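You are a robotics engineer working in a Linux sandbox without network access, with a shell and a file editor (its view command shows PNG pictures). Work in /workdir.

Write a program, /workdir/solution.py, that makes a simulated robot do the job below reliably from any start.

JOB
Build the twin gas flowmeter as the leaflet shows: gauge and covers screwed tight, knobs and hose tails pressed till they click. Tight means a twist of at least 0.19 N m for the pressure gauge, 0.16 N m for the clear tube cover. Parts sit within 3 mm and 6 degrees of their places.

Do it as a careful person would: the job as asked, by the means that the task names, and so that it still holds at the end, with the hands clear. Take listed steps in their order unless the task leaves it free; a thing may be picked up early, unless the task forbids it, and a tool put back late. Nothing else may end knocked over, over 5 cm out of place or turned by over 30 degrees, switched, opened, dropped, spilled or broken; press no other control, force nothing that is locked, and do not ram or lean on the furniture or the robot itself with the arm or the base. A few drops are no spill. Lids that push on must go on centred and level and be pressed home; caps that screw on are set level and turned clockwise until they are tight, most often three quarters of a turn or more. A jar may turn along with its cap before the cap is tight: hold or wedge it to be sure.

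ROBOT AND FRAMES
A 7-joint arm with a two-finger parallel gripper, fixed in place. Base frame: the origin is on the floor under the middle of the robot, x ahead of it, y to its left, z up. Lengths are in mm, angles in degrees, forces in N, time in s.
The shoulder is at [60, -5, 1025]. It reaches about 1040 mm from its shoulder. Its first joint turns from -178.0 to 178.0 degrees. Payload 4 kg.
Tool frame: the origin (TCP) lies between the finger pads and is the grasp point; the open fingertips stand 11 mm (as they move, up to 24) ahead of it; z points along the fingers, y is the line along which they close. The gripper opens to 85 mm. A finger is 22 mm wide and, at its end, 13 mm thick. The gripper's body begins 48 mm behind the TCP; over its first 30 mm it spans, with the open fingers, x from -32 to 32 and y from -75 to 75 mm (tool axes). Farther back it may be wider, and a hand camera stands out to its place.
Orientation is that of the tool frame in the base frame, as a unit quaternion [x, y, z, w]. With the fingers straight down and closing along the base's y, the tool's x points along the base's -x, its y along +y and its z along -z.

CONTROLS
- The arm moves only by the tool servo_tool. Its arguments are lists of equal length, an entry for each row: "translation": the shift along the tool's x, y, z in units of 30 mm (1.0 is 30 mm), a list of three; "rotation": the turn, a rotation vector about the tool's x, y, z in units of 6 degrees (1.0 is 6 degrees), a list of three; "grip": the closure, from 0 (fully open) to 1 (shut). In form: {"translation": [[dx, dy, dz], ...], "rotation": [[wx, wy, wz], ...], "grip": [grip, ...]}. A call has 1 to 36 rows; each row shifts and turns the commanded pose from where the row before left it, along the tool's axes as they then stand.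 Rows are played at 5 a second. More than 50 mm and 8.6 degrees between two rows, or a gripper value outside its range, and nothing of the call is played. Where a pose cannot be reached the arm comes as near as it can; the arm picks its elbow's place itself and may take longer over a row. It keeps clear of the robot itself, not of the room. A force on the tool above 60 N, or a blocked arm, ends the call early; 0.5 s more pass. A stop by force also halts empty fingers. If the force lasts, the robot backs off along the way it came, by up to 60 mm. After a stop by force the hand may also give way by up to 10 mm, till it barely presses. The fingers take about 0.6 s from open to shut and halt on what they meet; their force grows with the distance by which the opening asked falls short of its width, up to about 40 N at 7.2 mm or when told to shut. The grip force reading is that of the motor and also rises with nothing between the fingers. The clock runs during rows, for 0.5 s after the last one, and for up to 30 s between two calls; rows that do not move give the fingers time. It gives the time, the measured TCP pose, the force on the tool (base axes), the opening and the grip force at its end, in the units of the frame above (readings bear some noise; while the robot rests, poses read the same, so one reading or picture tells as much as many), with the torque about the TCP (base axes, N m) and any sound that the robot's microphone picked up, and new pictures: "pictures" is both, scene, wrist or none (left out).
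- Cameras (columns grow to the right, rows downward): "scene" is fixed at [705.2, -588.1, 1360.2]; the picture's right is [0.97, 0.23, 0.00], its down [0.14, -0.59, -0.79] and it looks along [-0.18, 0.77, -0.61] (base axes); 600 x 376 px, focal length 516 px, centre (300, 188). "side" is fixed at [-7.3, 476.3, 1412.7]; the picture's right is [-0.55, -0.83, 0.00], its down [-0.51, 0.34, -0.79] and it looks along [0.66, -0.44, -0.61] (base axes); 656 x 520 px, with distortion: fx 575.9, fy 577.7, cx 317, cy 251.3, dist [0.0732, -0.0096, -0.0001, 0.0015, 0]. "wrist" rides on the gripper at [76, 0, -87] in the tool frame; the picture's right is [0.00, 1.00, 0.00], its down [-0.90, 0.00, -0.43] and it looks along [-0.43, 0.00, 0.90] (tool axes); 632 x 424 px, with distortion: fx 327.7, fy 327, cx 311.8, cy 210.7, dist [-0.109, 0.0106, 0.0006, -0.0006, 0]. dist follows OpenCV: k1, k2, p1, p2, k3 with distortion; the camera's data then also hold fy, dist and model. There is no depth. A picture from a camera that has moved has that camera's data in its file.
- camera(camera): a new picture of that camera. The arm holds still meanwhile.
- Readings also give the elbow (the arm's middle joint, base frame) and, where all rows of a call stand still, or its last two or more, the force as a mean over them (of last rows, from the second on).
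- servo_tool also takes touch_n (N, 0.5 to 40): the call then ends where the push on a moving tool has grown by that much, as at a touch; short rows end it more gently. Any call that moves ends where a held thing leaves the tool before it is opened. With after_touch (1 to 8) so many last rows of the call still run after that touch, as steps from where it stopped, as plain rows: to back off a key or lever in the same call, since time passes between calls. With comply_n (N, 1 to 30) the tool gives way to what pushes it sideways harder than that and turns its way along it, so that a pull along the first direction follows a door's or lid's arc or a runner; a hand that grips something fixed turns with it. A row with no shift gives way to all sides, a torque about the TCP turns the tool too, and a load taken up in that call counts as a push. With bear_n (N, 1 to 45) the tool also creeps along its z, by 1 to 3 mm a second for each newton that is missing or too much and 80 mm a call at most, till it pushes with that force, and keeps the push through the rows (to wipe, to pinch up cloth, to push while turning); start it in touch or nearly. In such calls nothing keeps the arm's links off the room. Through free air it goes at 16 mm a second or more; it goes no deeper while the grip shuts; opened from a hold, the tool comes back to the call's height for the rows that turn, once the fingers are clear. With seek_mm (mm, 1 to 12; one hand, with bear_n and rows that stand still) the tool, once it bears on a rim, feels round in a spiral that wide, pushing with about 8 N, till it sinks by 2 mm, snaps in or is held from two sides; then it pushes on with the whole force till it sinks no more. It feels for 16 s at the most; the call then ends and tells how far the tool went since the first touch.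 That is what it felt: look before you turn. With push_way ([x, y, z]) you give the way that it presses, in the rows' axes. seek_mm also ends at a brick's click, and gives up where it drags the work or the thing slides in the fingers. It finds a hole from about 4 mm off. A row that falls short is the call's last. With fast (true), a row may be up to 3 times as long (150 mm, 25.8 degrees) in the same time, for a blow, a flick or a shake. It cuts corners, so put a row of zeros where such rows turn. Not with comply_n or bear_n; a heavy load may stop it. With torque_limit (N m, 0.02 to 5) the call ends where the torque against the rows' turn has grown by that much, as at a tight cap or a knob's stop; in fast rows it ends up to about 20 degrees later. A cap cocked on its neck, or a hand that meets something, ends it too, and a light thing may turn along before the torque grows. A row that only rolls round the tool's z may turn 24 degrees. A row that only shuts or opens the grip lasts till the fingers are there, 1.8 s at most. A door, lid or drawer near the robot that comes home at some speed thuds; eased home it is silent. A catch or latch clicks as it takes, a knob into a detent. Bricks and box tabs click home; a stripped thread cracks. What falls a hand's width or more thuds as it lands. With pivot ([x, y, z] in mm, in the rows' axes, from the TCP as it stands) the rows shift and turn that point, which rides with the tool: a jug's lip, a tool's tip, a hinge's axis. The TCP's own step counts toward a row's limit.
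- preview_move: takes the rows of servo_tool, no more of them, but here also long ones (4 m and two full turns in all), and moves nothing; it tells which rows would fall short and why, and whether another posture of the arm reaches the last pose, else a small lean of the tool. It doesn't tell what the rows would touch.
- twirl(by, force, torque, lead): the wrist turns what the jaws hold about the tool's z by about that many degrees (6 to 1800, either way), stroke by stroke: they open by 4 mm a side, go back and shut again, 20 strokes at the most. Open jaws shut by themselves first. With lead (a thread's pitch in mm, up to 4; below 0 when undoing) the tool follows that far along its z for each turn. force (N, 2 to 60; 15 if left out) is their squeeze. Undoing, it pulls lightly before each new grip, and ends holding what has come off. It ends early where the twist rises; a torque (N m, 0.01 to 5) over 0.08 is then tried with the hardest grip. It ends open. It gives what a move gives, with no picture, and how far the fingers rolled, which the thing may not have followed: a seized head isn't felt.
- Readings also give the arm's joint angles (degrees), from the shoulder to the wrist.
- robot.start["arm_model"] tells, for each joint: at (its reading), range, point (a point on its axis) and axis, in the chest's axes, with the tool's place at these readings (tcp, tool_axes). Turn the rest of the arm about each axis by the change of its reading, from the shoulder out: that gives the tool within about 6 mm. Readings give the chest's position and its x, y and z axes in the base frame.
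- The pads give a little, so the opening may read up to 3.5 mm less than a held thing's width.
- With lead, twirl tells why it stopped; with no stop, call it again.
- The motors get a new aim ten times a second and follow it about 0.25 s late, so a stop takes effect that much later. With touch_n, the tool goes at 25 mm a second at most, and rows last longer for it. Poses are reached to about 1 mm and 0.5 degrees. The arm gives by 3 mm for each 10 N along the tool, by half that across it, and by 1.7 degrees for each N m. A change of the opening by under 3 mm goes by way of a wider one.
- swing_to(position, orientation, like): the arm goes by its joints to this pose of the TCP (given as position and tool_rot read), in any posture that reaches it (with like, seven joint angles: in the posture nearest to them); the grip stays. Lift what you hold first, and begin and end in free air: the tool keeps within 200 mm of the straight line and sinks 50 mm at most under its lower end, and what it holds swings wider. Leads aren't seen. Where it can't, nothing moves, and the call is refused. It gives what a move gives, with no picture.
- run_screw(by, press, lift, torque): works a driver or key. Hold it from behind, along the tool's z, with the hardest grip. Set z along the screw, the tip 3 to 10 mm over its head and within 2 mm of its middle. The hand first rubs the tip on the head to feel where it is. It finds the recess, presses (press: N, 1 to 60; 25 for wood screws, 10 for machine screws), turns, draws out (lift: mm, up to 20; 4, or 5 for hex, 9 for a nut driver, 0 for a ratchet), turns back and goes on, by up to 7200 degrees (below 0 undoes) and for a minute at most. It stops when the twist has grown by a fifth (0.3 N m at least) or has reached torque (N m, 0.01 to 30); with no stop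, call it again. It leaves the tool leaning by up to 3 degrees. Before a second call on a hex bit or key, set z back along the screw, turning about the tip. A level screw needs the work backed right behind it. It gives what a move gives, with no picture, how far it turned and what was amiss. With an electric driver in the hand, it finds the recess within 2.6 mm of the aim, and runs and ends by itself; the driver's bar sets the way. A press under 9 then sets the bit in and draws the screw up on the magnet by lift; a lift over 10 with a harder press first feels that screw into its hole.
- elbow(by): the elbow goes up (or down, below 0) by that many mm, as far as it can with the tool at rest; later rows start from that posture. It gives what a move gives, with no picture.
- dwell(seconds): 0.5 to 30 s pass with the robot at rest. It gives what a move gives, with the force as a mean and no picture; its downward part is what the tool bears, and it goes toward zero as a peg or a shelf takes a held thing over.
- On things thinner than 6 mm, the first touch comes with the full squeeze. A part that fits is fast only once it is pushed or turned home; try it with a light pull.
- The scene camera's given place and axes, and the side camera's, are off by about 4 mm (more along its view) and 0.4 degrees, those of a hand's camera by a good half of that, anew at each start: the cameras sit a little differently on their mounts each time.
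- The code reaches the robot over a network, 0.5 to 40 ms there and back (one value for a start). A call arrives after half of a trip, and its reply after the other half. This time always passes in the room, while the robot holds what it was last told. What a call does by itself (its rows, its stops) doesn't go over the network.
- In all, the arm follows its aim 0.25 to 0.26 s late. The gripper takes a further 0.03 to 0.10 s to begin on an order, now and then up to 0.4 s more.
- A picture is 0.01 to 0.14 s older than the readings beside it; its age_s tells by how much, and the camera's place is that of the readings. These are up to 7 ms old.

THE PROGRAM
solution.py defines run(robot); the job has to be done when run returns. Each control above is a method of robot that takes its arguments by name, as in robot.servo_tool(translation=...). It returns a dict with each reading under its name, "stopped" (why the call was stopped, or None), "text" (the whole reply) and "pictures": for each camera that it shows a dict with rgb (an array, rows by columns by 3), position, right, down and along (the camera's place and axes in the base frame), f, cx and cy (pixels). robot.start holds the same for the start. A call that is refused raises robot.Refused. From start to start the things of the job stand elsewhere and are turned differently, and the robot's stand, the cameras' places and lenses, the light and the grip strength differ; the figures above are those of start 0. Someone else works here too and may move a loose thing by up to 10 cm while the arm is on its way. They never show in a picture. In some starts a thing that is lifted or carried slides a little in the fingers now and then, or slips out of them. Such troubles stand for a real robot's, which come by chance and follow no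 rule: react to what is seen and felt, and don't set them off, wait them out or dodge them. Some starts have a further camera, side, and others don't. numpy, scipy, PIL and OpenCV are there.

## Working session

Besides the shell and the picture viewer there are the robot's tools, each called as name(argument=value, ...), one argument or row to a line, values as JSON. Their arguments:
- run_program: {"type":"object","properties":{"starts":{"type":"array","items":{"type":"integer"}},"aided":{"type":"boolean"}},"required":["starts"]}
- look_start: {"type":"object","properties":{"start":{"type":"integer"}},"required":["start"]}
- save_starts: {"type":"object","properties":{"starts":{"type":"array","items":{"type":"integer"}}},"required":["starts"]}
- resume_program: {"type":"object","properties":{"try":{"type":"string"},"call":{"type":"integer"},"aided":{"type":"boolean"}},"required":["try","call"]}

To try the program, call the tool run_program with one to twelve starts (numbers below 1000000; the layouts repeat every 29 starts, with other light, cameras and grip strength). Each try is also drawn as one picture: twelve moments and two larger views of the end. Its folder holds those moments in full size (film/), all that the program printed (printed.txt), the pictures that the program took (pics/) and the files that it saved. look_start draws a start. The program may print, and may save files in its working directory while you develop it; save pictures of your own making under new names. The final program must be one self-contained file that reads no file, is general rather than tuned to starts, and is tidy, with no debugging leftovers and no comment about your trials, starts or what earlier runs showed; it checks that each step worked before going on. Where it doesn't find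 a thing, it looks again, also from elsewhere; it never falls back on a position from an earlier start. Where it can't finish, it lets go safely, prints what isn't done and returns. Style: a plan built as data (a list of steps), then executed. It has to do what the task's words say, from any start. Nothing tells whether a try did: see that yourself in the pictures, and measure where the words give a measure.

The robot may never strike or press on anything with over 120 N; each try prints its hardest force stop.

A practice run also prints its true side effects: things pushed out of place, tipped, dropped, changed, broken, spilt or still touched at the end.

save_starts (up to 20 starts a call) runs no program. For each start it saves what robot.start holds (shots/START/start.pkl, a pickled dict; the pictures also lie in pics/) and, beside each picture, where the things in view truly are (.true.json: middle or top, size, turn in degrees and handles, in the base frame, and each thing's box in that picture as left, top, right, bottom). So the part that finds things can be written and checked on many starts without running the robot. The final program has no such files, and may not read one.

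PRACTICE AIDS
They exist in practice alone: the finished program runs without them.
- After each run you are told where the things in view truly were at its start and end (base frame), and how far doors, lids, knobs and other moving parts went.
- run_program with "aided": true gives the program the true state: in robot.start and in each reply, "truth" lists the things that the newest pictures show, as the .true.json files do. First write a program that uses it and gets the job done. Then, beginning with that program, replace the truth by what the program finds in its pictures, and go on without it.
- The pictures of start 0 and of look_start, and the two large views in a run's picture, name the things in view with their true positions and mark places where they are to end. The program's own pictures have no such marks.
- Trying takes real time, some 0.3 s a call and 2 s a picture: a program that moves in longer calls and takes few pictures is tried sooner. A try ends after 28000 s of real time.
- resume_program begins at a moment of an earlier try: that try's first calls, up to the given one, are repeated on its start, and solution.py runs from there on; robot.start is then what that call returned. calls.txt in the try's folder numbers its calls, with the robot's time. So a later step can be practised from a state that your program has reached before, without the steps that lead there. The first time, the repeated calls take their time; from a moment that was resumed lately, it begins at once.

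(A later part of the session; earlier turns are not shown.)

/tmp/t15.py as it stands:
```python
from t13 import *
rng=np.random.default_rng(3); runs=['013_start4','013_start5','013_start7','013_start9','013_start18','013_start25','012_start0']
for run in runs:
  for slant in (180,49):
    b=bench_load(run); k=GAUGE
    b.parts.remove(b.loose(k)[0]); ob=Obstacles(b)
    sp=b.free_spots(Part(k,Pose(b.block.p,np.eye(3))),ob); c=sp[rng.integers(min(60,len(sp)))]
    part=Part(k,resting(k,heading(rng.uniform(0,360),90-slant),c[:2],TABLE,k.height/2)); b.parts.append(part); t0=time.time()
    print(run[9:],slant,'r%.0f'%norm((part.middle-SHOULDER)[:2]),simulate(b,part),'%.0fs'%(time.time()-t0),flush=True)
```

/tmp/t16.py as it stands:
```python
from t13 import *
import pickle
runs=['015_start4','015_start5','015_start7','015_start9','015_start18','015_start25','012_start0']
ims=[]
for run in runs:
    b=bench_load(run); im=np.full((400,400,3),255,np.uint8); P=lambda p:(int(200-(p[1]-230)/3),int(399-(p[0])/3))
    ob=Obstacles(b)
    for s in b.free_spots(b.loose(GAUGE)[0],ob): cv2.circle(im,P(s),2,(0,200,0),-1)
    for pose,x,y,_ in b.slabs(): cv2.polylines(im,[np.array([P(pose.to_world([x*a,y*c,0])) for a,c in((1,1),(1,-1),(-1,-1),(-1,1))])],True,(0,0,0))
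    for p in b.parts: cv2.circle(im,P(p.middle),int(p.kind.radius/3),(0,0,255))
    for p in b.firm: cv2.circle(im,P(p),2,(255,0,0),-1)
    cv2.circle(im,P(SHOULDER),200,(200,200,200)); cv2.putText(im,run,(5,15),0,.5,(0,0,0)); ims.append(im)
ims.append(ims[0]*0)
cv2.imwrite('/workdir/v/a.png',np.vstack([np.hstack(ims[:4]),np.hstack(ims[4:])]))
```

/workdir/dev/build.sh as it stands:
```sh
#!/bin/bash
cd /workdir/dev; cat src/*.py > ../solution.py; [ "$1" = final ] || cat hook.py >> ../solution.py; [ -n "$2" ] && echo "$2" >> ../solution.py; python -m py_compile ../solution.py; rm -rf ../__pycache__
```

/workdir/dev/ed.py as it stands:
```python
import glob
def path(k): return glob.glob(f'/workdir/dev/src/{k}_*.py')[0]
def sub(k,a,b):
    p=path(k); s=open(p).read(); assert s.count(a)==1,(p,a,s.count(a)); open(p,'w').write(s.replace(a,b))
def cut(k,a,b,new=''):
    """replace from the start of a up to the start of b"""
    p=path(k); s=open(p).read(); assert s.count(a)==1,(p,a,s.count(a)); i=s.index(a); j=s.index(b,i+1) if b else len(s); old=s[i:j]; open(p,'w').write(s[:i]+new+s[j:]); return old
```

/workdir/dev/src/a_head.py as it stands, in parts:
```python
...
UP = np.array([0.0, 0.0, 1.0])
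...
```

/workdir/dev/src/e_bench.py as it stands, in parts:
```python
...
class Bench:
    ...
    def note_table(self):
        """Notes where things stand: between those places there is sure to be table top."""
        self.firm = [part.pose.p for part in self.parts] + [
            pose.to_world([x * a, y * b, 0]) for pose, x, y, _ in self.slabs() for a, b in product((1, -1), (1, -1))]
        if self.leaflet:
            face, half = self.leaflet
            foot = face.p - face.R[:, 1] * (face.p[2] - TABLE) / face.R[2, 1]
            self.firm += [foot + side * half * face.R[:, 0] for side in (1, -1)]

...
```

View /workdir/v/a.png

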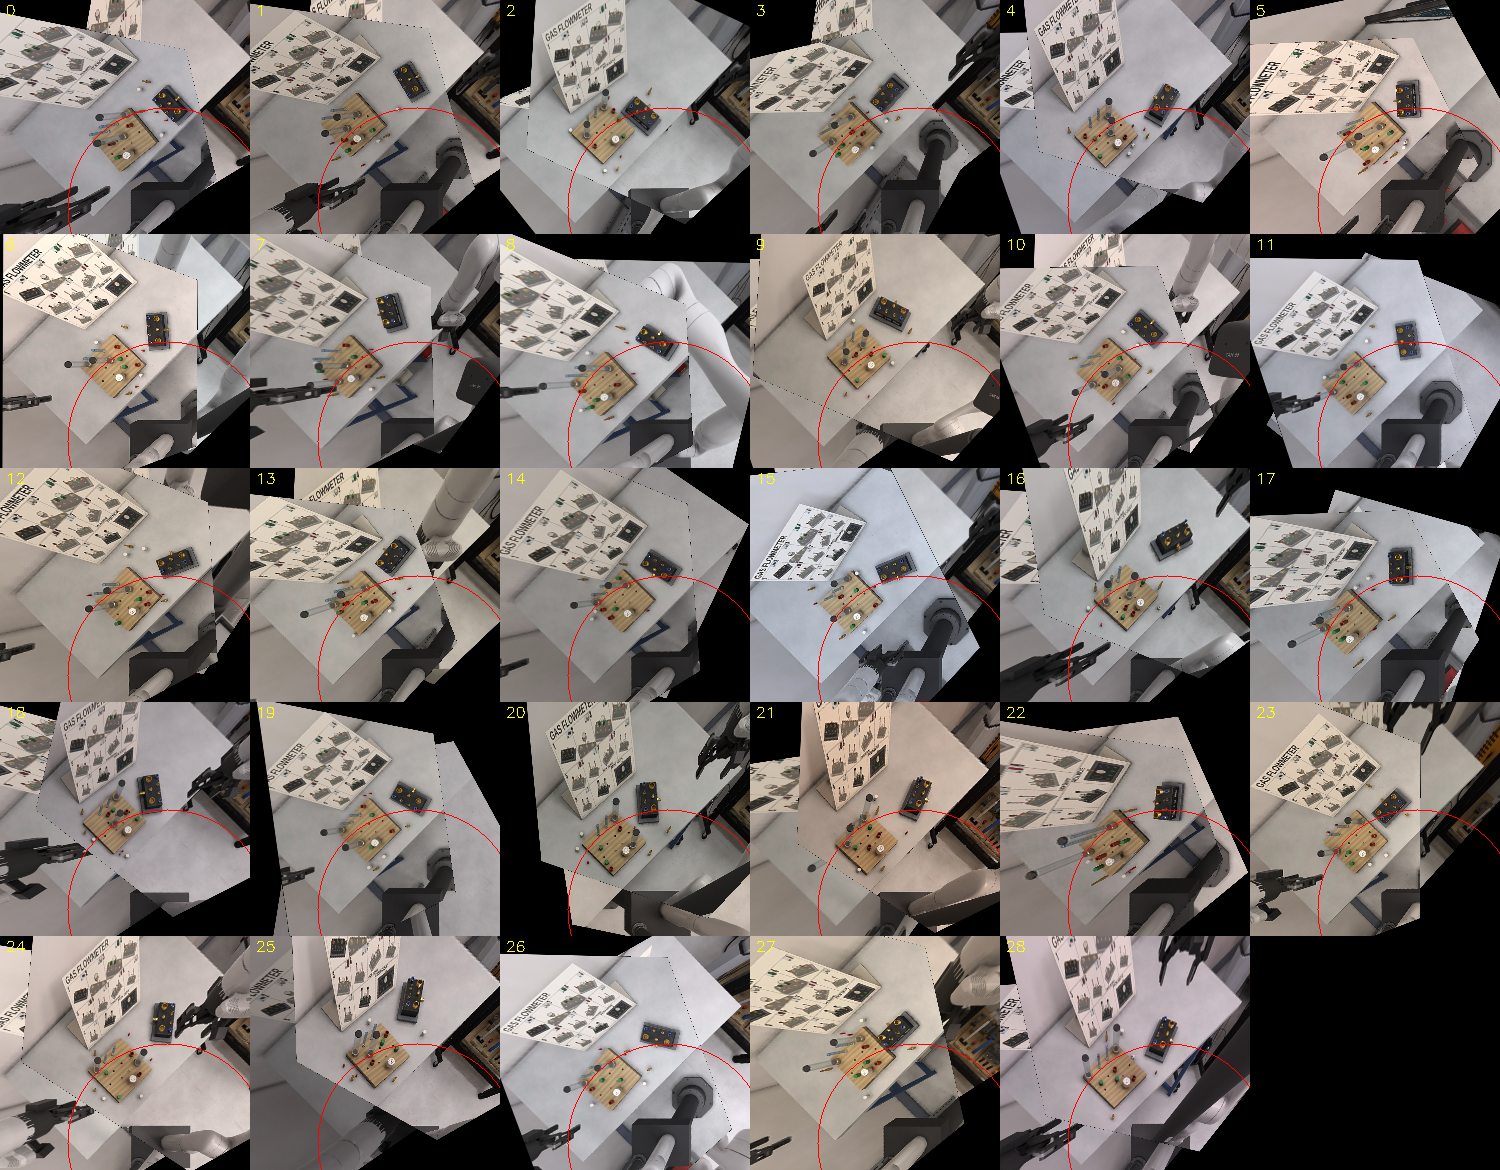

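```bash
cd /workdir/dev; python - <<'E'
from ed import *
sub('e','''        """Notes where things stand: between those places there is sure to be table top."""''',
'''        """Notes where things stand; there is table top between those places, and a strip of it beside the tray."""''')
sub('e','''        if self.leaflet:
            face, half = self.leaflet
            foot''','''        if self.tray:
            away = max(np.r_[self.tray.R.T[:2], -self.tray.R.T[:2]], key=lambda way: way @ (self.tray.p - self.block.p))
            self.firm += [self.tray.p + 290 * away + side * 110 * np.cross(UP, away) for side in (1, -1)]
        if self.leaflet:
            face, half = self.leaflet
            foot''')
E
./build.sh dev; cd /tmp; sed -i 's/^    return Bench(\(.*\))$/    B=Bench(\1); B.note_table(); return B/' t7.py; python t16.py; sed -i "s/^for run in runs:/for run in runs[1:6:3]:/" t15.py; timeout 300 python t15.py
```

```text
5 180 r447 [1 az0 t-30>az-91 t60 w42+13 s90] [0 az91 t50>az-74 t-40 w42+13 s0] OK 7s
5 49 r682 [0 az-84 t0>az-61 t49 w42+13 s0] OK 4s
18 180 r449 [1 az-140 t-35>az-91 t55 w42+13 s90] [0 az-89 t-35>az-91 t55 w42+13 s0] OK 7s
18 49 r672 [0 az101 t-40>az0 t9 w42+13 s0] OK 4s
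```

run_program(
  starts=[38,39,43,44,45,46,50,57,35,31,32,41],
  aided=true,
)

```text
start 38: the program ran to its end; ended at 1962 s after 949 calls; force stops 0; side effects: none; picture: runs/016_start38/film.png
truly, at the start (base frame, mm): gas block middle [808.0, 169.0, 768.0], turned -116.0 degrees; rubber seal cup middle [558.0, 289.0, 769.0], turned 126.0 degrees; scale tube middle [599.0, 445.0, 784.0], turned -47.0 degrees; red float middle [711.0, 314.0, 749.0], turned -8.0 degrees; white tube stopper middle [763.0, 388.0, 750.0], turned -73.0 degrees; rubber seal cup middle [556.0, 376.0, 769.0], turned 154.0 degrees; scale tube middle [642.0, 398.0, 784.0], turned -47.0 degrees; red float middle [321.0, 300.0, 749.0], turned -123.0 degrees; white tube stopper middle [512.0, 160.0, 750.0], turned -11.0 degrees; pressure gauge middle [483.0, 295.0, 776.0], turned -47.0 degrees; clear tube cover middle [514.0, 442.0, 811.0], turned -154.0 degrees; green valve knob middle [406.0, 369.0, 769.0], turned -47.0 degrees; brass hose tail middle [330.0, 434.0, 760.0], turned -101.0 degrees; clear tube cover middle [611.0, 337.0, 811.0], turned 23.0 degrees; green valve knob middle [551.0, 212.0, 769.0], turned -47.0 degrees; brass hose tail middle [697.0, 58.0, 760.0], turned -6.0 degrees
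truly, at the end (base frame, mm): gas block middle [808.0, 169.0, 768.0], turned -116.0 degrees; rubber seal cup middle [793.0, 107.0, 788.0], turned 60.0 degrees; scale tube middle [793.0, 107.0, 823.0], turned -64.0 degrees; red float middle [848.0, 217.0, 812.0], turned 125.0 degrees; white tube stopper middle [848.0, 218.0, 865.0], turned -116.0 degrees; rubber seal cup middle [848.0, 217.0, 788.0], turned -89.0 degrees; scale tube middle [848.0, 217.0, 823.0], turned -21.0 degrees; red float middle [792.0, 108.0, 812.0], turned -61.0 degrees; white tube stopper middle [793.0, 107.0, 865.0], turned 98.0 degrees; pressure gauge middle [821.0, 163.0, 803.0], turned -2.0 degrees; clear tube cover middle [848.0, 218.0, 831.0], turned -168.0 degrees; green valve knob middle [791.0, 205.0, 794.0], turned -52.0 degrees; brass hose tail middle [811.0, 245.0, 802.0], turned -66.0 degrees; clear tube cover middle [793.0, 107.0, 831.0], turned -38.0 degrees; green valve knob middle [769.0, 160.0, 794.0], turned -103.0 degrees; brass hose tail middle [749.0, 120.0, 802.0], turned -5.0 degrees
The flowmeter is built.

start 39: the program ran to its end; ended at 3001 s after 1411 calls; force stops 0; side effects: none; picture: runs/016_start39/film.png
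truly, at the start (base frame, mm): gas block middle [742.0, 99.0, 768.0], turned -132.0 degrees; rubber seal cup middle [641.0, 330.0, 769.0], turned -25.0 degrees; scale tube middle [538.0, 415.0, 784.0], turned -41.0 degrees; red float middle [560.0, 175.0, 749.0], turned -42.0 degrees; white tube stopper middle [723.0, 238.0, 750.0], turned 40.0 degrees; rubber seal cup middle [410.0, 331.0, 769.0], turned 110.0 degrees; scale tube middle [586.0, 373.0, 784.0], turned -41.0 degrees; red float middle [298.0, 298.0, 749.0], turned -53.0 degrees; white tube stopper middle [645.0, 154.0, 750.0], turned 45.0 degrees; pressure gauge middle [439.0, 253.0, 776.0], turned -41.0 degrees; clear tube cover middle [418.0, 402.0, 811.0], turned 118.0 degrees; green valve knob middle [466.0, 201.0, 769.0], turned 58.0 degrees; brass hose tail middle [490.0, 80.0, 760.0], turned 164.0 degrees; clear tube cover middle [511.0, 253.0, 811.0], turned -44.0 degrees; green valve knob middle [575.0, 250.0, 769.0], turned -126.0 degrees; brass hose tail middle [569.0, 524.0, 760.0], turned -103.0 degrees
truly, at the end (base frame, mm): gas block middle [743.0, 98.0, 768.0], turned -132.0 degrees; rubber seal cup middle [794.0, 135.0, 788.0], turned -51.0 degrees; scale tube middle [710.0, 44.0, 823.0], turned -78.0 degrees; red float middle [795.0, 134.0, 812.0], turned -62.0 degrees; white tube stopper middle [794.0, 135.0, 865.0], turned 31.0 degrees; rubber seal cup middle [710.0, 44.0, 788.0], turned 53.0 degrees; scale tube middle [794.0, 135.0, 823.0], turned -66.0 degrees; red float middle [711.0, 44.0, 812.0], turned -104.0 degrees; white tube stopper middle [710.0, 44.0, 865.0], turned 34.0 degrees; pressure gauge middle [753.0, 89.0, 803.0], turned -2.0 degrees; clear tube cover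 middle [794.0, 135.0, 831.0], turned 40.0 degrees; green valve knob middle [703.0, 101.0, 794.0], turned -4.0 degrees; brass hose tail middle [672.0, 68.0, 802.0], turned 161.0 degrees; clear tube cover middle [711.0, 43.0, 831.0], turned -62.0 degrees; green valve knob middle [736.0, 138.0, 794.0], turned 135.0 degrees; brass hose tail middle [767.0, 171.0, 802.0], turned -136.0 degrees
screw the right tube cover tight: the tube cover does not sit in its place
screw the right tube cover tight: not in sight: stopper, tube cover
put the stopper on the right tube: not in sight: stopper, tube cover
put the stopper on the right tube: not in sight: stopper, tube cover
put the stopper on the right tube: not in sight: stopper, tube cover
put the stopper on the right tube: not in sight: stopper, tube cover
put the stopper on the right tube: not in sight: stopper, tube cover
Not done: put the stopper on the right tube; screw the right tube cover tight

start 43: the program ran to its end; ended at 1574 s after 798 calls; force stops 0; side effects: none; picture: runs/016_start43/film.png
truly, at the start (base frame, mm): gas block middle [701.0, 30.0, 768.0], turned 57.0 degrees; rubber seal cup middle [459.0, 350.0, 769.0], turned -31.0 degrees; scale tube middle [551.0, 342.0, 784.0], turned -45.0 degrees; red float middle [539.0, 420.0, 749.0], turned -36.0 degrees; white tube stopper middle [448.0, 410.0, 750.0], turned -91.0 degrees; rubber seal cup middle [411.0, 304.0, 769.0], turned -86.0 degrees; scale tube middle [597.0, 297.0, 784.0], turned -45.0 degrees; red float middle [446.0, 108.0, 749.0], turned 8.0 degrees; white tube stopper middle [402.0, 431.0, 750.0], turned 100.0 degrees; pressure gauge middle [442.0, 187.0, 776.0], turned -45.0 degrees; clear tube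 cover middle [501.0, 388.0, 811.0], turned -45.0 degrees; green valve knob middle [462.0, 279.0, 769.0], turned -142.0 degrees; brass hose tail middle [635.0, 477.0, 760.0], turned 65.0 degrees; clear tube cover middle [601.0, 215.0, 811.0], turned -3.0 degrees; green valve knob middle [641.0, 260.0, 769.0], turned 149.0 degrees; brass hose tail middle [723.0, 240.0, 760.0], turned -141.0 degrees
truly, at the end (base frame, mm): gas block middle [701.0, 30.0, 768.0], turned 57.0 degrees; rubber seal cup middle [723.0, 89.0, 789.0], turned -73.0 degrees; scale tube middle [656.0, -15.0, 823.0], turned -51.0 degrees; red float middle [539.0, 420.0, 749.0], turned -36.0 degrees; white tube stopper middle [448.0, 410.0, 750.0], turned -91.0 degrees; rubber seal cup middle [656.0, -15.0, 789.0], turned -125.0 degrees; scale tube middle [723.0, 89.0, 823.0], turned -66.0 degrees; red float middle [655.0, -15.0, 812.0], turned 140.0 degrees; white tube stopper middle [402.0, 431.0, 750.0], turned 100.0 degrees; pressure gauge middle [690.0, 38.0, 803.0], turned -62.0 degrees; clear tube cover middle [501.0, 388.0, 811.0], turned -45.0 degrees; green valve knob middle [714.0, -8.0, 794.0], turned 153.0 degrees; brass hose tail middle [690.0, -46.0, 801.0], turned 160.0 degrees; clear tube cover middle [601.0, 215.0, 811.0], turned -3.0 degrees; green valve knob middle [741.0, 34.0, 794.0], turned -117.0 degrees; brass hose tail middle [766.0, 72.0, 802.0], turned -155.0 degrees
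seat the right seal cup: the fingers did not close on the seal cup
drop the right float into its tube: the fingers did not close on the tube cover
drop the right float into its tube: the fingers did not close on the tube cover
drop the right float into its tube: the fingers did not close on the tube cover
drop the right float into its tube: the fingers did not close on the tube cover
drop the right float into its tube: the fingers did not close on the tube cover
Not done: drop the right float into its tube; put the stopper on the left tube; put the stopper on the right tube; screw the left tube cover tight; screw the right tube cover tight

start 44: the program ran to its end; ended at 1450 s after 740 calls; force stops 0; side effects: none; picture: runs/016_start44/film.png
truly, at the start (base frame, mm): gas block middle [698.0, 126.0, 768.0], turned 113.0 degrees; rubber seal cup middle [541.0, 439.0, 769.0], turned -136.0 degrees; scale tube middle [547.0, 483.0, 784.0], turned -46.0 degrees; red float middle [591.0, 255.0, 749.0], turned 144.0 degrees; white tube stopper middle [677.0, 355.0, 750.0], turned 105.0 degrees; rubber seal cup middle [492.0, 236.0, 769.0], turned -36.0 degrees; scale tube middle [592.0, 437.0, 784.0], turned -46.0 degrees; red float middle [492.0, 608.0, 749.0], turned 91.0 degrees; white tube stopper middle [327.0, 311.0, 750.0], turned 61.0 degrees; pressure gauge middle [436.0, 329.0, 776.0], turned -46.0 degrees; clear tube cover middle [458.0, 402.0, 811.0], turned 166.0 degrees; green valve knob middle [369.0, 371.0, 769.0], turned 94.0 degrees; brass hose tail middle [300.0, 437.0, 760.0], turned -11.0 degrees; clear tube cover middle [647.0, 401.0, 811.0], turned -64.0 degrees; green valve knob middle [578.0, 349.0, 769.0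], turned 43.0 degrees; brass hose tail middle [585.0, 621.0, 760.0], turned 22.0 degrees
truly, at the end (base frame, mm): gas block middle [698.0, 126.0, 768.0], turned 113.0 degrees; rubber seal cup middle [662.0, 178.0, 788.0], turned -162.0 degrees; scale tube middle [662.0, 179.0, 823.0], turned -91.0 degrees; red float middle [710.0, 65.0, 812.0], turned 52.0 degrees; white tube stopper middle [662.0, 178.0, 865.0], turned 71.0 degrees; rubber seal cup middle [710.0, 64.0, 788.0], turned -65.0 degrees; scale tube middle [710.0, 64.0, 823.0], turned -35.0 degrees; red float middle [662.0, 179.0, 812.0], turned 57.0 degrees; white tube stopper middle [710.0, 64.0, 865.0], turned 17.0 degrees; pressure gauge middle [686.0, 121.0, 803.0], turned -71.0 degrees; clear tube cover middle [710.0, 63.0, 831.0], turned -18.0 degrees; green valve knob middle [737.0, 115.0, 794.0], turned 123.0 degrees; brass hose tail middle [755.0, 73.0, 802.0], turned -111.0 degrees; clear tube cover middle [662.0, 178.0, 831.0], turned -76.0 degrees; green valve knob middle [718.0, 161.0, 794.0], turned 24.0 degrees; brass hose tail middle [701.0, 203.0, 802.0], turned 70.0 degrees
The flowmeter is built.

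start 45: the program ran to its end; ended at 3175 s after 1446 calls; force stops 0; side effects: none; picture: runs/016_start45/film.png
truly, at the start (base frame, mm): gas block middle [828.0, -27.0, 768.0], turned 118.0 degrees; rubber seal cup middle [401.0, 209.0, 769.0], turned -43.0 degrees; scale tube middle [549.0, 335.0, 784.0], turned -43.0 degrees; red float middle [354.0, 388.0, 749.0], turned 148.0 degrees; white tube stopper middle [445.0, 463.0, 750.0], turned 97.0 degrees; rubber seal cup middle [435.0, 250.0, 769.0], turned 59.0 degrees; scale tube middle [596.0, 292.0, 784.0], turned -43.0 degrees; red float middle [582.0, 364.0, 749.0], turned 1.0 degrees; white tube stopper middle [455.0, 49.0, 750.0], turned -46.0 degrees; pressure gauge middle [446.0, 176.0, 776.0], turned -43.0 degrees; clear tube cover middle [469.0, 359.0, 811.0], turned -128.0 degrees; green valve knob middle [384.0, 267.0, 769.0], turned -87.0 degrees; brass hose tail middle [559.0, 420.0, 760.0], turned 35.0 degrees; clear tube cover middle [508.0, 229.0, 811.0], turned -50.0 degrees; green valve knob middle [585.0, 150.0, 769.0], turned 149.0 degrees; brass hose tail middle [571.0, 50.0, 760.0], turned -38.0 degrees
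truly, at the end (base frame, mm): gas block middle [828.0, -28.0, 768.0], turned 118.0 degrees; rubber seal cup middle [846.0, -89.0, 788.0], turned 11.0 degrees; scale tube middle [846.0, -88.0, 823.0], turned -142.0 degrees; red float middle [847.0, -88.0, 812.0], turned 3.0 degrees; white tube stopper middle [846.0, -88.0, 865.0], turned 99.0 degrees; rubber seal cup middle [787.0, 21.0, 788.0], turned 116.0 degrees; scale tube middle [787.0, 21.0, 823.0], turned -54.0 degrees; red float middle [786.0, 21.0, 812.0], turned 8.0 degrees; white tube stopper middle [787.0, 21.0, 865.0], turned -24.0 degrees; pressure gauge middle [816.0, -34.0, 803.0], turned -139.0 degrees; clear tube cover middle [469.0, 359.0, 811.0], turned -128.0 degrees; green valve knob middle [868.0, -35.0, 794.0], turned -53.0 degrees; brass hose tail middle [824.0, 49.0, 802.0], turned -2.0 degrees; clear tube cover middle [845.0, -89.0, 837.0], turned -22.0 degrees; green valve knob middle [845.0, 9.0, 794.0], turned 95.0 degrees; brass hose tail middle [889.0, -75.0, 802.0], turned -109.0 degrees
screw the left tube cover tight: the tube cover has landed on something
screw the left tube cover tight: not in sight: tube cover
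put the stopper on the left tube: not in sight: tube cover
put the stopper on the left tube: not in sight: tube cover
put the stopper on the left tube: not in sight: tube cover
put the stopper on the left tube: not in sight: tube cover
put the stopper on the left tube: not in sight: tube cover
Not done: put the stopper on the left tube; screw the left tube cover tight; screw the right tube cover tight

start 46: the program ran to its end; ended at 1507 s after 793 calls; force stops 0; side effects: none; picture: runs/016_start46/film.png
truly, at the start (base frame, mm): gas block middle [719.0, 77.0, 768.0], turned -178.0 degrees; rubber seal cup middle [409.0, 390.0, 769.0], turned 75.0 degrees; scale tube middle [445.0, 481.0, 784.0], turned -45.0 degrees; red float middle [354.0, 243.0, 749.0], turned 139.0 degrees; white tube stopper middle [602.0, 342.0, 750.0], turned 130.0 degrees; rubber seal cup middle [415.0, 545.0, 769.0], turned 43.0 degrees; scale tube middle [490.0, 436.0, 784.0], turned -45.0 degrees; red float middle [585.0, 251.0, 749.0], turned 176.0 degrees; white tube stopper middle [657.0, 270.0, 750.0], turned 155.0 degrees; pressure gauge middle [335.0, 326.0, 776.0], turned -45.0 degrees; clear tube cover middle [378.0, 504.0, 811.0], turned 126.0 degrees; green valve knob middle [361.0, 436.0, 769.0], turned -18.0 degrees; brass hose tail middle [168.0, 321.0, 760.0], turned 151.0 degrees; clear tube cover middle [490.0, 371.0, 811.0], turned -39.0 degrees; green valve knob middle [317.0, 400.0, 769.0], turned -138.0 degrees; brass hose tail middle [427.0, 128.0, 760.0], turned -28.0 degrees
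truly, at the end (base frame, mm): gas block middle [719.0, 77.0, 768.0], turned -178.0 degrees; rubber seal cup middle [657.0, 61.0, 788.0], turned 53.0 degrees; scale tube middle [657.0, 61.0, 823.0], turned -66.0 degrees; red float middle [656.0, 62.0, 812.0], turned 112.0 degrees; white tube stopper middle [657.0, 61.0, 865.0], turned 104.0 degrees; rubber seal cup middle [781.0, 66.0, 788.0], turned -159.0 degrees; scale tube middle [781.0, 66.0, 823.0], turned -99.0 degrees; red float middle [781.0, 66.0, 812.0], turned 111.0 degrees; white tube stopper middle [781.0, 66.0, 865.0], turned 122.0 degrees; pressure gauge middle [720.0, 64.0, 803.0], turned -83.0 degrees; clear tube cover middle [658.0, 62.0, 831.0], turned 78.0 degrees; green valve knob middle [743.0, 110.0, 794.0], turned -55.0 degrees; brass hose tail middle [788.0, 111.0, 802.0], turned -16.0 degrees; clear tube cover middle [781.0, 66.0, 831.0], turned -114.0 degrees; green valve knob middle [693.0, 108.0, 794.0], turned 115.0 degrees; brass hose tail middle [648.0, 106.0, 802.0], turned -37.0 degrees
The flowmeter is built.

start 50: the program ran to its end; ended at 1420 s after 757 calls; force stops 0; side effects: none; picture: runs/016_start50/film.png
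truly, at the start (base frame, mm): gas block middle [714.0, -4.0, 768.0], turned 156.0 degrees; rubber seal cup middle [413.0, 290.0, 770.0], turned 75.0 degrees; scale tube middle [495.0, 390.0, 784.0], turned -44.0 degrees; red float middle [567.0, 392.0, 749.0], turned 166.0 degrees; white tube stopper middle [291.0, 347.0, 750.0], turned 79.0 degrees; rubber seal cup middle [484.0, 233.0, 769.0], turned 138.0 degrees; scale tube middle [541.0, 346.0, 784.0], turned -44.0 degrees; red float middle [518.0, 54.0, 749.0], turned 16.0 degrees; white tube stopper middle [729.0, 243.0, 750.0], turned 145.0 degrees; pressure gauge middle [389.0, 232.0, 776.0], turned -44.0 degrees; clear tube cover middle [433.0, 416.0, 811.0], turned 134.0 degrees; green valve knob middle [412.0, 369.0, 769.0], turned 177.0 degrees; brass hose tail middle [294.0, 207.0, 760.0], turned 177.0 degrees; clear tube cover middle [585.0, 318.0, 811.0], turned 37.0 degrees; green valve knob middle [533.0, 283.0, 769.0], turned -126.0 degrees; brass hose tail middle [639.0, 236.0, 760.0], turned 20.0 degrees
truly, at the end (base frame, mm): gas block middle [714.0, -4.0, 768.0], turned 156.0 degrees; rubber seal cup middle [651.0, 8.0, 788.0], turned 26.0 degrees; scale tube middle [651.0, 9.0, 823.0], turned -54.0 degrees; red float middle [765.0, -41.0, 812.0], turned 92.0 degrees; white tube stopper middle [651.0, 8.0, 865.0], turned -52.0 degrees; rubber seal cup middle [765.0, -41.0, 788.0], turned 38.0 degrees; scale tube middle [765.0, -41.0, 823.0], turned -38.0 degrees; red float middle [651.0, 8.0, 812.0], turned 15.0 degrees; white tube stopper middle [765.0, -40.0, 865.0], turned 121.0 degrees; pressure gauge middle [709.0, -17.0, 803.0], turned -74.0 degrees; clear tube cover middle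 [652.0, 8.0, 831.0], turned 92.0 degrees; green valve knob middle [704.0, 35.0, 794.0], turned 168.0 degrees; brass hose tail middle [662.0, 53.0, 802.0], turned 140.0 degrees; clear tube cover middle [765.0, -41.0, 831.0], turned 8.0 degrees; green valve knob middle [749.0, 15.0, 794.0], turned -156.0 degrees; brass hose tail middle [791.0, -3.0, 802.0], turned -2.0 degrees
The flowmeter is built.

start 57: the program ran to its end; ended at 1460 s after 835 calls; force stops 0; side effects: none; picture: runs/016_start57/film.png
truly, at the start (base frame, mm): gas block middle [641.0, 44.0, 768.0], turned 156.0 degrees; rubber seal cup middle [456.0, 323.0, 769.0], turned -100.0 degrees; scale tube middle [481.0, 413.0, 784.0], turned -45.0 degrees; red float middle [554.0, 419.0, 749.0], turned -96.0 degrees; white tube stopper middle [545.0, 218.0, 750.0], turned -135.0 degrees; rubber seal cup middle [406.0, 215.0, 769.0], turned -45.0 degrees; scale tube middle [526.0, 368.0, 784.0], turned -45.0 degrees; red float middle [459.0, 79.0, 749.0], turned -133.0 degrees; white tube stopper middle [695.0, 281.0, 750.0], turned 65.0 degrees; pressure gauge middle [371.0, 258.0, 776.0], turned -45.0 degrees; clear tube cover middle [424.0, 475.0, 811.0], turned -118.0 degrees; green valve knob middle [382.0, 403.0, 769.0], turned -171.0 degrees; brass hose tail middle [193.0, 333.0, 760.0], turned -170.0 degrees; clear tube cover middle [572.0, 318.0, 811.0], turned -45.0 degrees; green valve knob middle [403.0, 311.0, 769.0], turned 116.0 degrees; brass hose tail middle [656.0, 371.0, 760.0], turned 147.0 degrees
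truly, at the end (base frame, mm): gas block middle [641.0, 44.0, 768.0], turned 156.0 degrees; rubber seal cup middle [692.0, 7.0, 788.0], turned -139.0 degrees; scale tube middle [579.0, 57.0, 823.0], turned -84.0 degrees; white tube stopper middle [579.0, 57.0, 865.0], turned 62.0 degrees; rubber seal cup middle [579.0, 57.0, 788.0], turned -81.0 degrees; scale tube middle [692.0, 7.0, 823.0], turned -38.0 degrees; red float middle [578.0, 58.0, 812.0], turned -143.0 degrees; white tube stopper middle [692.0, 7.0, 865.0], turned 42.0 degrees; pressure gauge middle [635.0, 32.0, 803.0], turned -27.0 degrees; clear tube cover middle [579.0, 57.0, 831.0], turned 53.0 degrees; green valve knob middle [676.0, 63.0, 794.0], turned -171.0 degrees; brass hose tail middle [589.0, 101.0, 802.0], turned 142.0 degrees; clear tube cover middle [692.0, 7.0, 831.0], turned -74.0 degrees; green valve knob middle [631.0, 83.0, 794.0], turned 133.0 degrees; brass hose tail middle [718.0, 45.0, 802.0], turned 118.0 degrees; flowmeter parts board middle [436.0, 323.0, 754.0], turned -45.0 degrees
put the stopper on the right tube: the fingers met something beside the stopper
The flowmeter is built.

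start 35: the program ran to its end; ended at 1581 s after 871 calls; force stops 0; side effects: none; picture: runs/016_start35/film.png
truly, at the start (base frame, mm): gas block middle [718.0, 37.0, 768.0], turned -176.0 degrees; rubber seal cup middle [520.0, 147.0, 769.0], turned 132.0 degrees; scale tube middle [554.0, 392.0, 784.0], turned -44.0 degrees; red float middle [602.0, 130.0, 749.0], turned -141.0 degrees; white tube stopper middle [459.0, 142.0, 750.0], turned 140.0 degrees; rubber seal cup middle [622.0, 264.0, 769.0], turned -157.0 degrees; scale tube middle [600.0, 348.0, 784.0], turned -44.0 degrees; red float middle [389.0, 168.0, 749.0], turned 8.0 degrees; white tube stopper middle [651.0, 398.0, 750.0], turned -154.0 degrees; pressure gauge middle [448.0, 235.0, 776.0], turned -44.0 degrees; clear tube cover middle [522.0, 433.0, 811.0], turned -150.0 degrees; green valve knob middle [508.0, 222.0, 769.0], turned 137.0 degrees; brass hose tail middle [351.0, 205.0, 760.0], turned -117.0 degrees; clear tube cover middle [544.0, 308.0, 811.0], turned 137.0 degrees; green valve knob middle [553.0, 248.0, 769.0], turned -137.0 degrees; brass hose tail middle [741.0, 229.0, 760.0], turned -26.0 degrees
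truly, at the end (base frame, mm): gas block middle [718.0, 37.0, 768.0], turned -175.0 degrees; rubber seal cup middle [657.0, 19.0, 788.0], turned 118.0 degrees; scale tube middle [657.0, 19.0, 823.0], turned -159.0 degrees; red float middle [780.0, 29.0, 812.0], turned 147.0 degrees; white tube stopper middle [657.0, 18.0, 865.0], turned -144.0 degrees; rubber seal cup middle [781.0, 29.0, 788.0], turned 180.0 degrees; scale tube middle [780.0, 28.0, 823.0], turned -74.0 degrees; red float middle [656.0, 19.0, 812.0], turned 17.0 degrees; white tube stopper middle [781.0, 28.0, 865.0], turned 174.0 degrees; pressure gauge middle [719.0, 24.0, 803.0], turned -68.0 degrees; clear tube cover middle [781.0, 29.0, 831.0], turned -156.0 degrees; green valve knob middle [691.0, 66.0, 794.0], turned 85.0 degrees; brass hose tail middle [646.0, 63.0, 802.0], turned -146.0 degrees; clear tube cover middle [657.0, 19.0, 831.0], turned 93.0 degrees; green valve knob middle [741.0, 70.0, 794.0], turned 153.0 degrees; brass hose tail middle [785.0, 74.0, 802.0], turned -39.0 degrees
seat the right seal cup: the seal cup slipped out of the fingers
The flowmeter is built.

start 31: the program ran to its end; ended at 1225 s after 710 calls; force stops 0; side effects: none; picture: runs/016_start31/film.png
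truly, at the start (base frame, mm): gas block middle [595.0, 153.0, 768.0], turned -131.0 degrees; rubber seal cup middle [404.0, 433.0, 770.0], turned 161.0 degrees; scale tube middle [538.0, 474.0, 784.0], turned -44.0 degrees; red float middle [352.0, 279.0, 749.0], turned -28.0 degrees; white tube stopper middle [267.0, 374.0, 750.0], turned -12.0 degrees; rubber seal cup middle [608.0, 324.0, 769.0], turned 52.0 degrees; scale tube middle [584.0, 429.0, 784.0], turned -44.0 degrees; red float middle [704.0, 347.0, 749.0], turned 63.0 degrees; white tube stopper middle [507.0, 575.0, 750.0], turned 106.0 degrees; pressure gauge middle [431.0, 317.0, 776.0], turned -44.0 degrees; clear tube cover middle [467.0, 478.0, 811.0], turned 14.0 degrees; green valve knob middle [562.0, 290.0, 769.0], turned 119.0 degrees; brass hose tail middle [272.0, 300.0, 760.0], turned 163.0 degrees; clear tube cover middle [631.0, 379.0, 811.0], turned -44.0 degrees; green valve knob middle [462.0, 266.0, 769.0], turned 84.0 degrees; brass hose tail middle [727.0, 107.0, 760.0], turned 155.0 degrees
truly, at the end (base frame, mm): gas block middle [595.0, 153.0, 768.0], turned -131.0 degrees; rubber seal cup middle [564.0, 97.0, 788.0], turned 118.0 degrees; scale tube middle [564.0, 97.0, 823.0], turned -78.0 degrees; red float middle [563.0, 97.0, 812.0], turned -72.0 degrees; white tube stopper middle [564.0, 97.0, 865.0], turned -62.0 degrees; rubber seal cup middle [646.0, 190.0, 788.0], turned 18.0 degrees; scale tube middle [646.0, 190.0, 823.0], turned -21.0 degrees; red float middle [646.0, 190.0, 812.0], turned -19.0 degrees; white tube stopper middle [646.0, 190.0, 865.0], turned 71.0 degrees; pressure gauge middle [605.0, 144.0, 803.0], turned -66.0 degrees; clear tube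 cover middle [564.0, 97.0, 831.0], turned -35.0 degrees; green valve knob middle [588.0, 192.0, 794.0], turned 175.0 degrees; brass hose tail middle [525.0, 121.0, 802.0], turned 123.0 degrees; clear tube cover middle [646.0, 190.0, 831.0], turned -56.0 degrees; green valve knob middle [555.0, 155.0, 794.0], turned 68.0 degrees; brass hose tail middle [618.0, 226.0, 802.0], turned 168.0 degrees
The flowmeter is built.

start 32: the program ran to its end; ended at 1640 s after 828 calls; force stops 0; side effects: none; picture: runs/016_start32/film.png
truly, at the start (base frame, mm): gas block middle [745.0, 166.0, 768.0], turned -41.0 degrees; rubber seal cup middle [519.0, 301.0, 769.0], turned 152.0 degrees; scale tube middle [551.0, 484.0, 784.0], turned -45.0 degrees; red float middle [621.0, 495.0, 749.0], turned -56.0 degrees; white tube stopper middle [429.0, 260.0, 750.0], turned -167.0 degrees; rubber seal cup middle [528.0, 365.0, 769.0], turned 54.0 degrees; scale tube middle [597.0, 439.0, 784.0], turned -45.0 degrees; red float middle [632.0, 291.0, 749.0], turned 57.0 degrees; white tube stopper middle [585.0, 175.0, 750.0], turned -126.0 degrees; pressure gauge middle [442.0, 329.0, 776.0], turned -45.0 degrees; clear tube cover middle [473.0, 482.0, 811.0], turned -83.0 degrees; green valve knob middle [397.0, 446.0, 769.0], turned 133.0 degrees; brass hose tail middle [598.0, 107.0, 760.0], turned 8.0 degrees; clear tube cover middle [615.0, 372.0, 811.0], turned 180.0 degrees; green valve knob middle [448.0, 422.0, 769.0], turned 19.0 degrees; brass hose tail middle [722.0, 373.0, 760.0], turned 161.0 degrees
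truly, at the end (base frame, mm): gas block middle [745.0, 166.0, 768.0], turned -41.0 degrees; rubber seal cup middle [800.0, 135.0, 788.0], turned 67.0 degrees; scale tube middle [706.0, 217.0, 823.0], turned -71.0 degrees; red float middle [800.0, 136.0, 812.0], turned -107.0 degrees; white tube stopper middle [707.0, 217.0, 865.0], turned 161.0 degrees; rubber seal cup middle [707.0, 217.0, 788.0], turned 36.0 degrees; scale tube middle [800.0, 136.0, 823.0], turned -14.0 degrees; red float middle [706.0, 218.0, 812.0], turned 98.0 degrees; white tube stopper middle [800.0, 136.0, 865.0], turned -74.0 degrees; pressure gauge middle [754.0, 176.0, 803.0], turned -3.0 degrees; clear tube cover middle [707.0, 217.0, 831.0], turned -112.0 degrees; green valve knob middle [705.0, 159.0, 794.0], turned 79.0 degrees; brass hose tail middle [777.0, 96.0, 802.0], turned 50.0 degrees; clear tube cover middle [800.0, 135.0, 831.0], turned 133.0 degrees; green valve knob middle [743.0, 126.0, 794.0], turned 22.0 degrees; brass hose tail middle [671.0, 188.0, 802.0], turned 148.0 degrees
The flowmeter is built.

start 41: the program ran to its end; ended at 1538 s after 796 calls; force stops 0; side effects: none; picture: runs/016_start41/film.png
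truly, at the start (base frame, mm): gas block middle [736.0, -71.0, 768.0], turned -68.0 degrees; rubber seal cup middle [492.0, 83.0, 769.0], turned 92.0 degrees; scale tube middle [559.0, 303.0, 784.0], turned -42.0 degrees; red float middle [545.0, 15.0, 749.0], turned -72.0 degrees; white tube stopper middle [814.0, 118.0, 750.0], turned -80.0 degrees; rubber seal cup middle [561.0, 74.0, 769.0], turned -34.0 degrees; scale tube middle [606.0, 260.0, 784.0], turned -42.0 degrees; red float middle [540.0, 446.0, 749.0], turned -50.0 degrees; white tube stopper middle [781.0, 225.0, 750.0], turned -144.0 degrees; pressure gauge middle [456.0, 143.0, 776.0], turned -42.0 degrees; clear tube cover middle [488.0, 282.0, 811.0], turned 61.0 degrees; green valve knob middle [382.0, 251.0, 769.0], turned -48.0 degrees; brass hose tail middle [827.0, 199.0, 760.0], turned 137.0 degrees; clear tube cover middle [578.0, 192.0, 811.0], turned -123.0 degrees; green valve knob middle [521.0, 131.0, 769.0], turned -101.0 degrees; brass hose tail middle [510.0, -7.0, 760.0], turned -139.0 degrees
truly, at the end (base frame, mm): gas block middle [736.0, -71.0, 768.0], turned -68.0 degrees; rubber seal cup middle [771.0, -123.0, 788.0], turned -18.0 degrees; scale tube middle [771.0, -123.0, 823.0], turned -83.0 degrees; red float middle [771.0, -122.0, 812.0], turned -14.0 degrees; white tube stopper middle [771.0, -123.0, 865.0], turned -99.0 degrees; rubber seal cup middle [726.0, -7.0, 788.0], turned -43.0 degrees; scale tube middle [726.0, -7.0, 823.0], turned -68.0 degrees; red float middle [726.0, -7.0, 812.0], turned -118.0 degrees; white tube stopper middle [727.0, -7.0, 865.0], turned -163.0 degrees; pressure gauge middle [749.0, -66.0, 803.0], turned 41.0 degrees; clear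 tube cover middle [772.0, -123.0, 831.0], turned -22.0 degrees; green valve knob middle [716.0, -105.0, 794.0], turned -91.0 degrees; brass hose tail middle [681.0, -17.0, 802.0], turned 172.0 degrees; clear tube cover middle [726.0, -8.0, 831.0], turned -138.0 degrees; green valve knob middle [698.0, -59.0, 794.0], turned -118.0 degrees; brass hose tail middle [733.0, -147.0, 802.0], turned 120.0 degrees
seat the right seal cup: the seal cup is no longer where it was
The flowmeter is built.
```

```bash
cd /workdir/dev; echo 39; ./lg 016_start39 'inspect cover|SETBACK|inspect stop|take_stock|study' 200 | tail -22 | head -14; echo; echo 45;  ./lg 016_start45 . 200 | grep -n -B22 -A8 'landed' | head -60
```

```text
39
 2334 #1127 study <cover [114. 386. 754.] s96 err[-597. 342.9 -76.5] t0> m0.07 (3s)
 2373 #1140 study <cover [723. 28. 803.] s0 err[11.8 -15.4 -28.3] t0> => <cover [710. 44. 829.] s0 err[-0.8 1.3 -1.7] t0> m0.39 (10s)
 2402 #1147 study <stopper [224. 319. 750.] s58 err[-485.9 274.7 -114.8] t0> m0.03 (2s)
 2412 #1153 study <stopper [282. 260. 750.] s58 err[-427.5 216.2 -114.8] t0> m0.18 (1s)
 2422 #1160 study <stopper [164. 379. 750.] s56 err[-546.3 335.3 -114.8] t0> m0.11 (1s)
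 2431 #1166 study <stopper [211. 332. 750.] s57 err[-499.4 288.4 -114.8] t0> m0.12 (1s)
 2514 #1203 study <cover [680. 43. 804.] s94 err[-31. 0.1 -26.6] t0> m0.19 (12s)
 2514 #1203 /recover/find_missing SETBACK not in sight: stopper, tube cover
 2580 #1236 take_stock => . missing ['stopper', 'tube cover'] (2s)
 2596 #1244 inspect stopper 1
 2646 #1254 study <cover [111. 387. 751.] s91 err[-600.1 343.6 -80.2] t0> m0.08 (4s)
 2665 #1260 study <stopper [222. 321. 750.] s57 err[-488.3 277.4 -114.8] t0> m0.12 (2s)
 2677 #1268 study <stopper [162. 381. 750.] s55 err[-547.9 337. -114.8] t0> m0.02 (1s)
 2721 #1299 /recover/find_missing SETBACK not in sight: stopper, tube cover

45
569- 1488 #763 enter [787.8 20.95 863.] 18 [4 11] foot-mouth [0.97 0.84 -8.31]
570- 1500 #768 . elbow tcp [733.9 65.8 950.6] az-38 F [0.2, -0.5, -0.4] Tz -0.02 gap 85.1 q [22 70 39 -121] 
571- 1517 #774 . elbow tcp [736.5 -25.6 961.6] az42 F [1.3, 0.2, 0.5] Tz -0.03 gap 85.1 q [-7 -77 48 121] 
572- 1518 #776 inspect stopper 1 => <stopper [787. 21. 863.] s1 err[0.3 0. -1.5] t0> (1s)
573- 1518 #776 confirm stopper 1 (1s)
574- 1518 #776 push_in stopper 1 (11s)
575- 1534 #780 . elbow tcp [465.4 256.1 951.7] az-33 F [-0.4, -0.3, -0.4] Tz -0.03 gap 85.1 q [20 26 52 -95] 
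576- 1535 #782 sight <cover [509. 229. 812.] s0 err[1.2 0.2 0.5] t0> .. m0.56 (1s)
577- 1538 #783 tcp [506. 230.2 898.2] az-33 F [-0.6, 0.2, 0.2] Tz 0.03 gap 49.4 q [21 27 41 -94] 
578- 1539 #784 tcp [504.6 231. 898.3] az-33 F [-0.3, -0.4, 0.1] Tz 0.03 gap 49.4 q [21 27 41 -94] 
579- 1542 #785 tcp [506.6 230.5 877.4] az-33 F [-0.6, 0.2, -0.7] Tz 0.04 gap 49.4 q [22 27 38 -96] 
580- 1543 #786 tcp [504.7 232.8 869.2] az-33 F [0.1, 0.0, 1.0] Tz -0.03 gap 49.4 q [22 27 37 -96] 
581- 1544 #787 tcp [506.2 230.3 865.1] az-33 F [0.6, -0.1, -0.4] Tz -0.01 gap 49.4 q [21 28 36 -98] 
582- 1544 #788 tcp [506.7 231.9 862.9] az-33 F [0.0, -0.6, 0.3] Tz 0.03 gap 49.4 q [21 28 36 -98] 
583- 1546 #789 tcp [506.7 231.8 863.] az-33 F [0.2, 0.3, 0.0] Tz -0.01 gap 35.5 q [21 28 36 -98] 
584- 1546 #789 take <cover [509. 229. 812.] s0 err[1.2 0.2 0.5] t0> => T(P[506. 231. 863.] az-33 t30 > P[842. -88. 883.] az-6 t30 w36+13 [-50 50]) (5s)
585- 1555 #794 carry P[842. -88. 992.] az-6 t30
586- 1555 #794 bring cover -1 => T(P[506. 231. 863.] az-33 t30 > P[842. -88. 883.] az-6 t30 w36+13 [-50 50]) (5s)
587- 1558 #795 foot [845.8 -88.9 862.2] az-6 F [-0.3, -0.2, -1.2] Tz 0.0 gap 35.5 q [-1 1 49 0] 
588- 1560 #796 foot [845.6 -88.6 839.9] az-6 F [-0.3, 0.8, 0.0] Tz 0.01 gap 35.5 q [-1 1 46 0] 
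589- 1563 #797 foot [844.6 -87.8 812.1] az-6 F [0.9, -0.2, -0.3] Tz 0.04 gap 35.5 q [-1 1 42 0] 
590- 1565 #798 foot [845.1 -88.6 801.2] az-6 F [-5.2, 0.2, 0.6] Tz 0.04 gap 35.5 q [0 1 41 0] STOP 7
591: 1565 #798 /screw_on SETBACK the tube cover has landed on something
592- 1566 #799 foot [845.2 -88.6 801.1] az-6 F [-2.5, -0.6, -0.9] Tz -0.02 gap 35.5 q [0 1 41 0] STOP 4
593- 1572 #803 empty_hand
594- 1582 #808 . swing tcp [611.4 -109.1 1070.3] az84 F [0.6, -0.5, -0.1] Tz 0.01 gap 85.2 q [-3 -12 95 101] 
595- 1618 #830 . elbow tcp [778.5 -102.5 892.1] az13 F [0.3, 0.3, -1.1] Tz -0.02 gap 85.2 q [-36 35 -17 7] 
596- 1628 #833 . swing tcp [778.9 -103.9 1069.5] az14 F [0.0, -0.8, -0.8] Tz -0.01 gap 85.2 q [-1 -82 28 99] 
597- 1646 #840 . elbow tcp [798.2 -39.4 1036.2] az-46 F [-1.2, 0.4, -0.3] Tz -0.03 gap 85.2 q [25 50 43 -93] 
598- 1648 #842 inspect stopper -1 (1s)
599- 1652 #844 . elbow tcp [796.3 22.6 895.7] az-66 F [0.3, 0.3, -0.3] Tz 0.01 gap 85.2 q [14 49 73 -106] 
```

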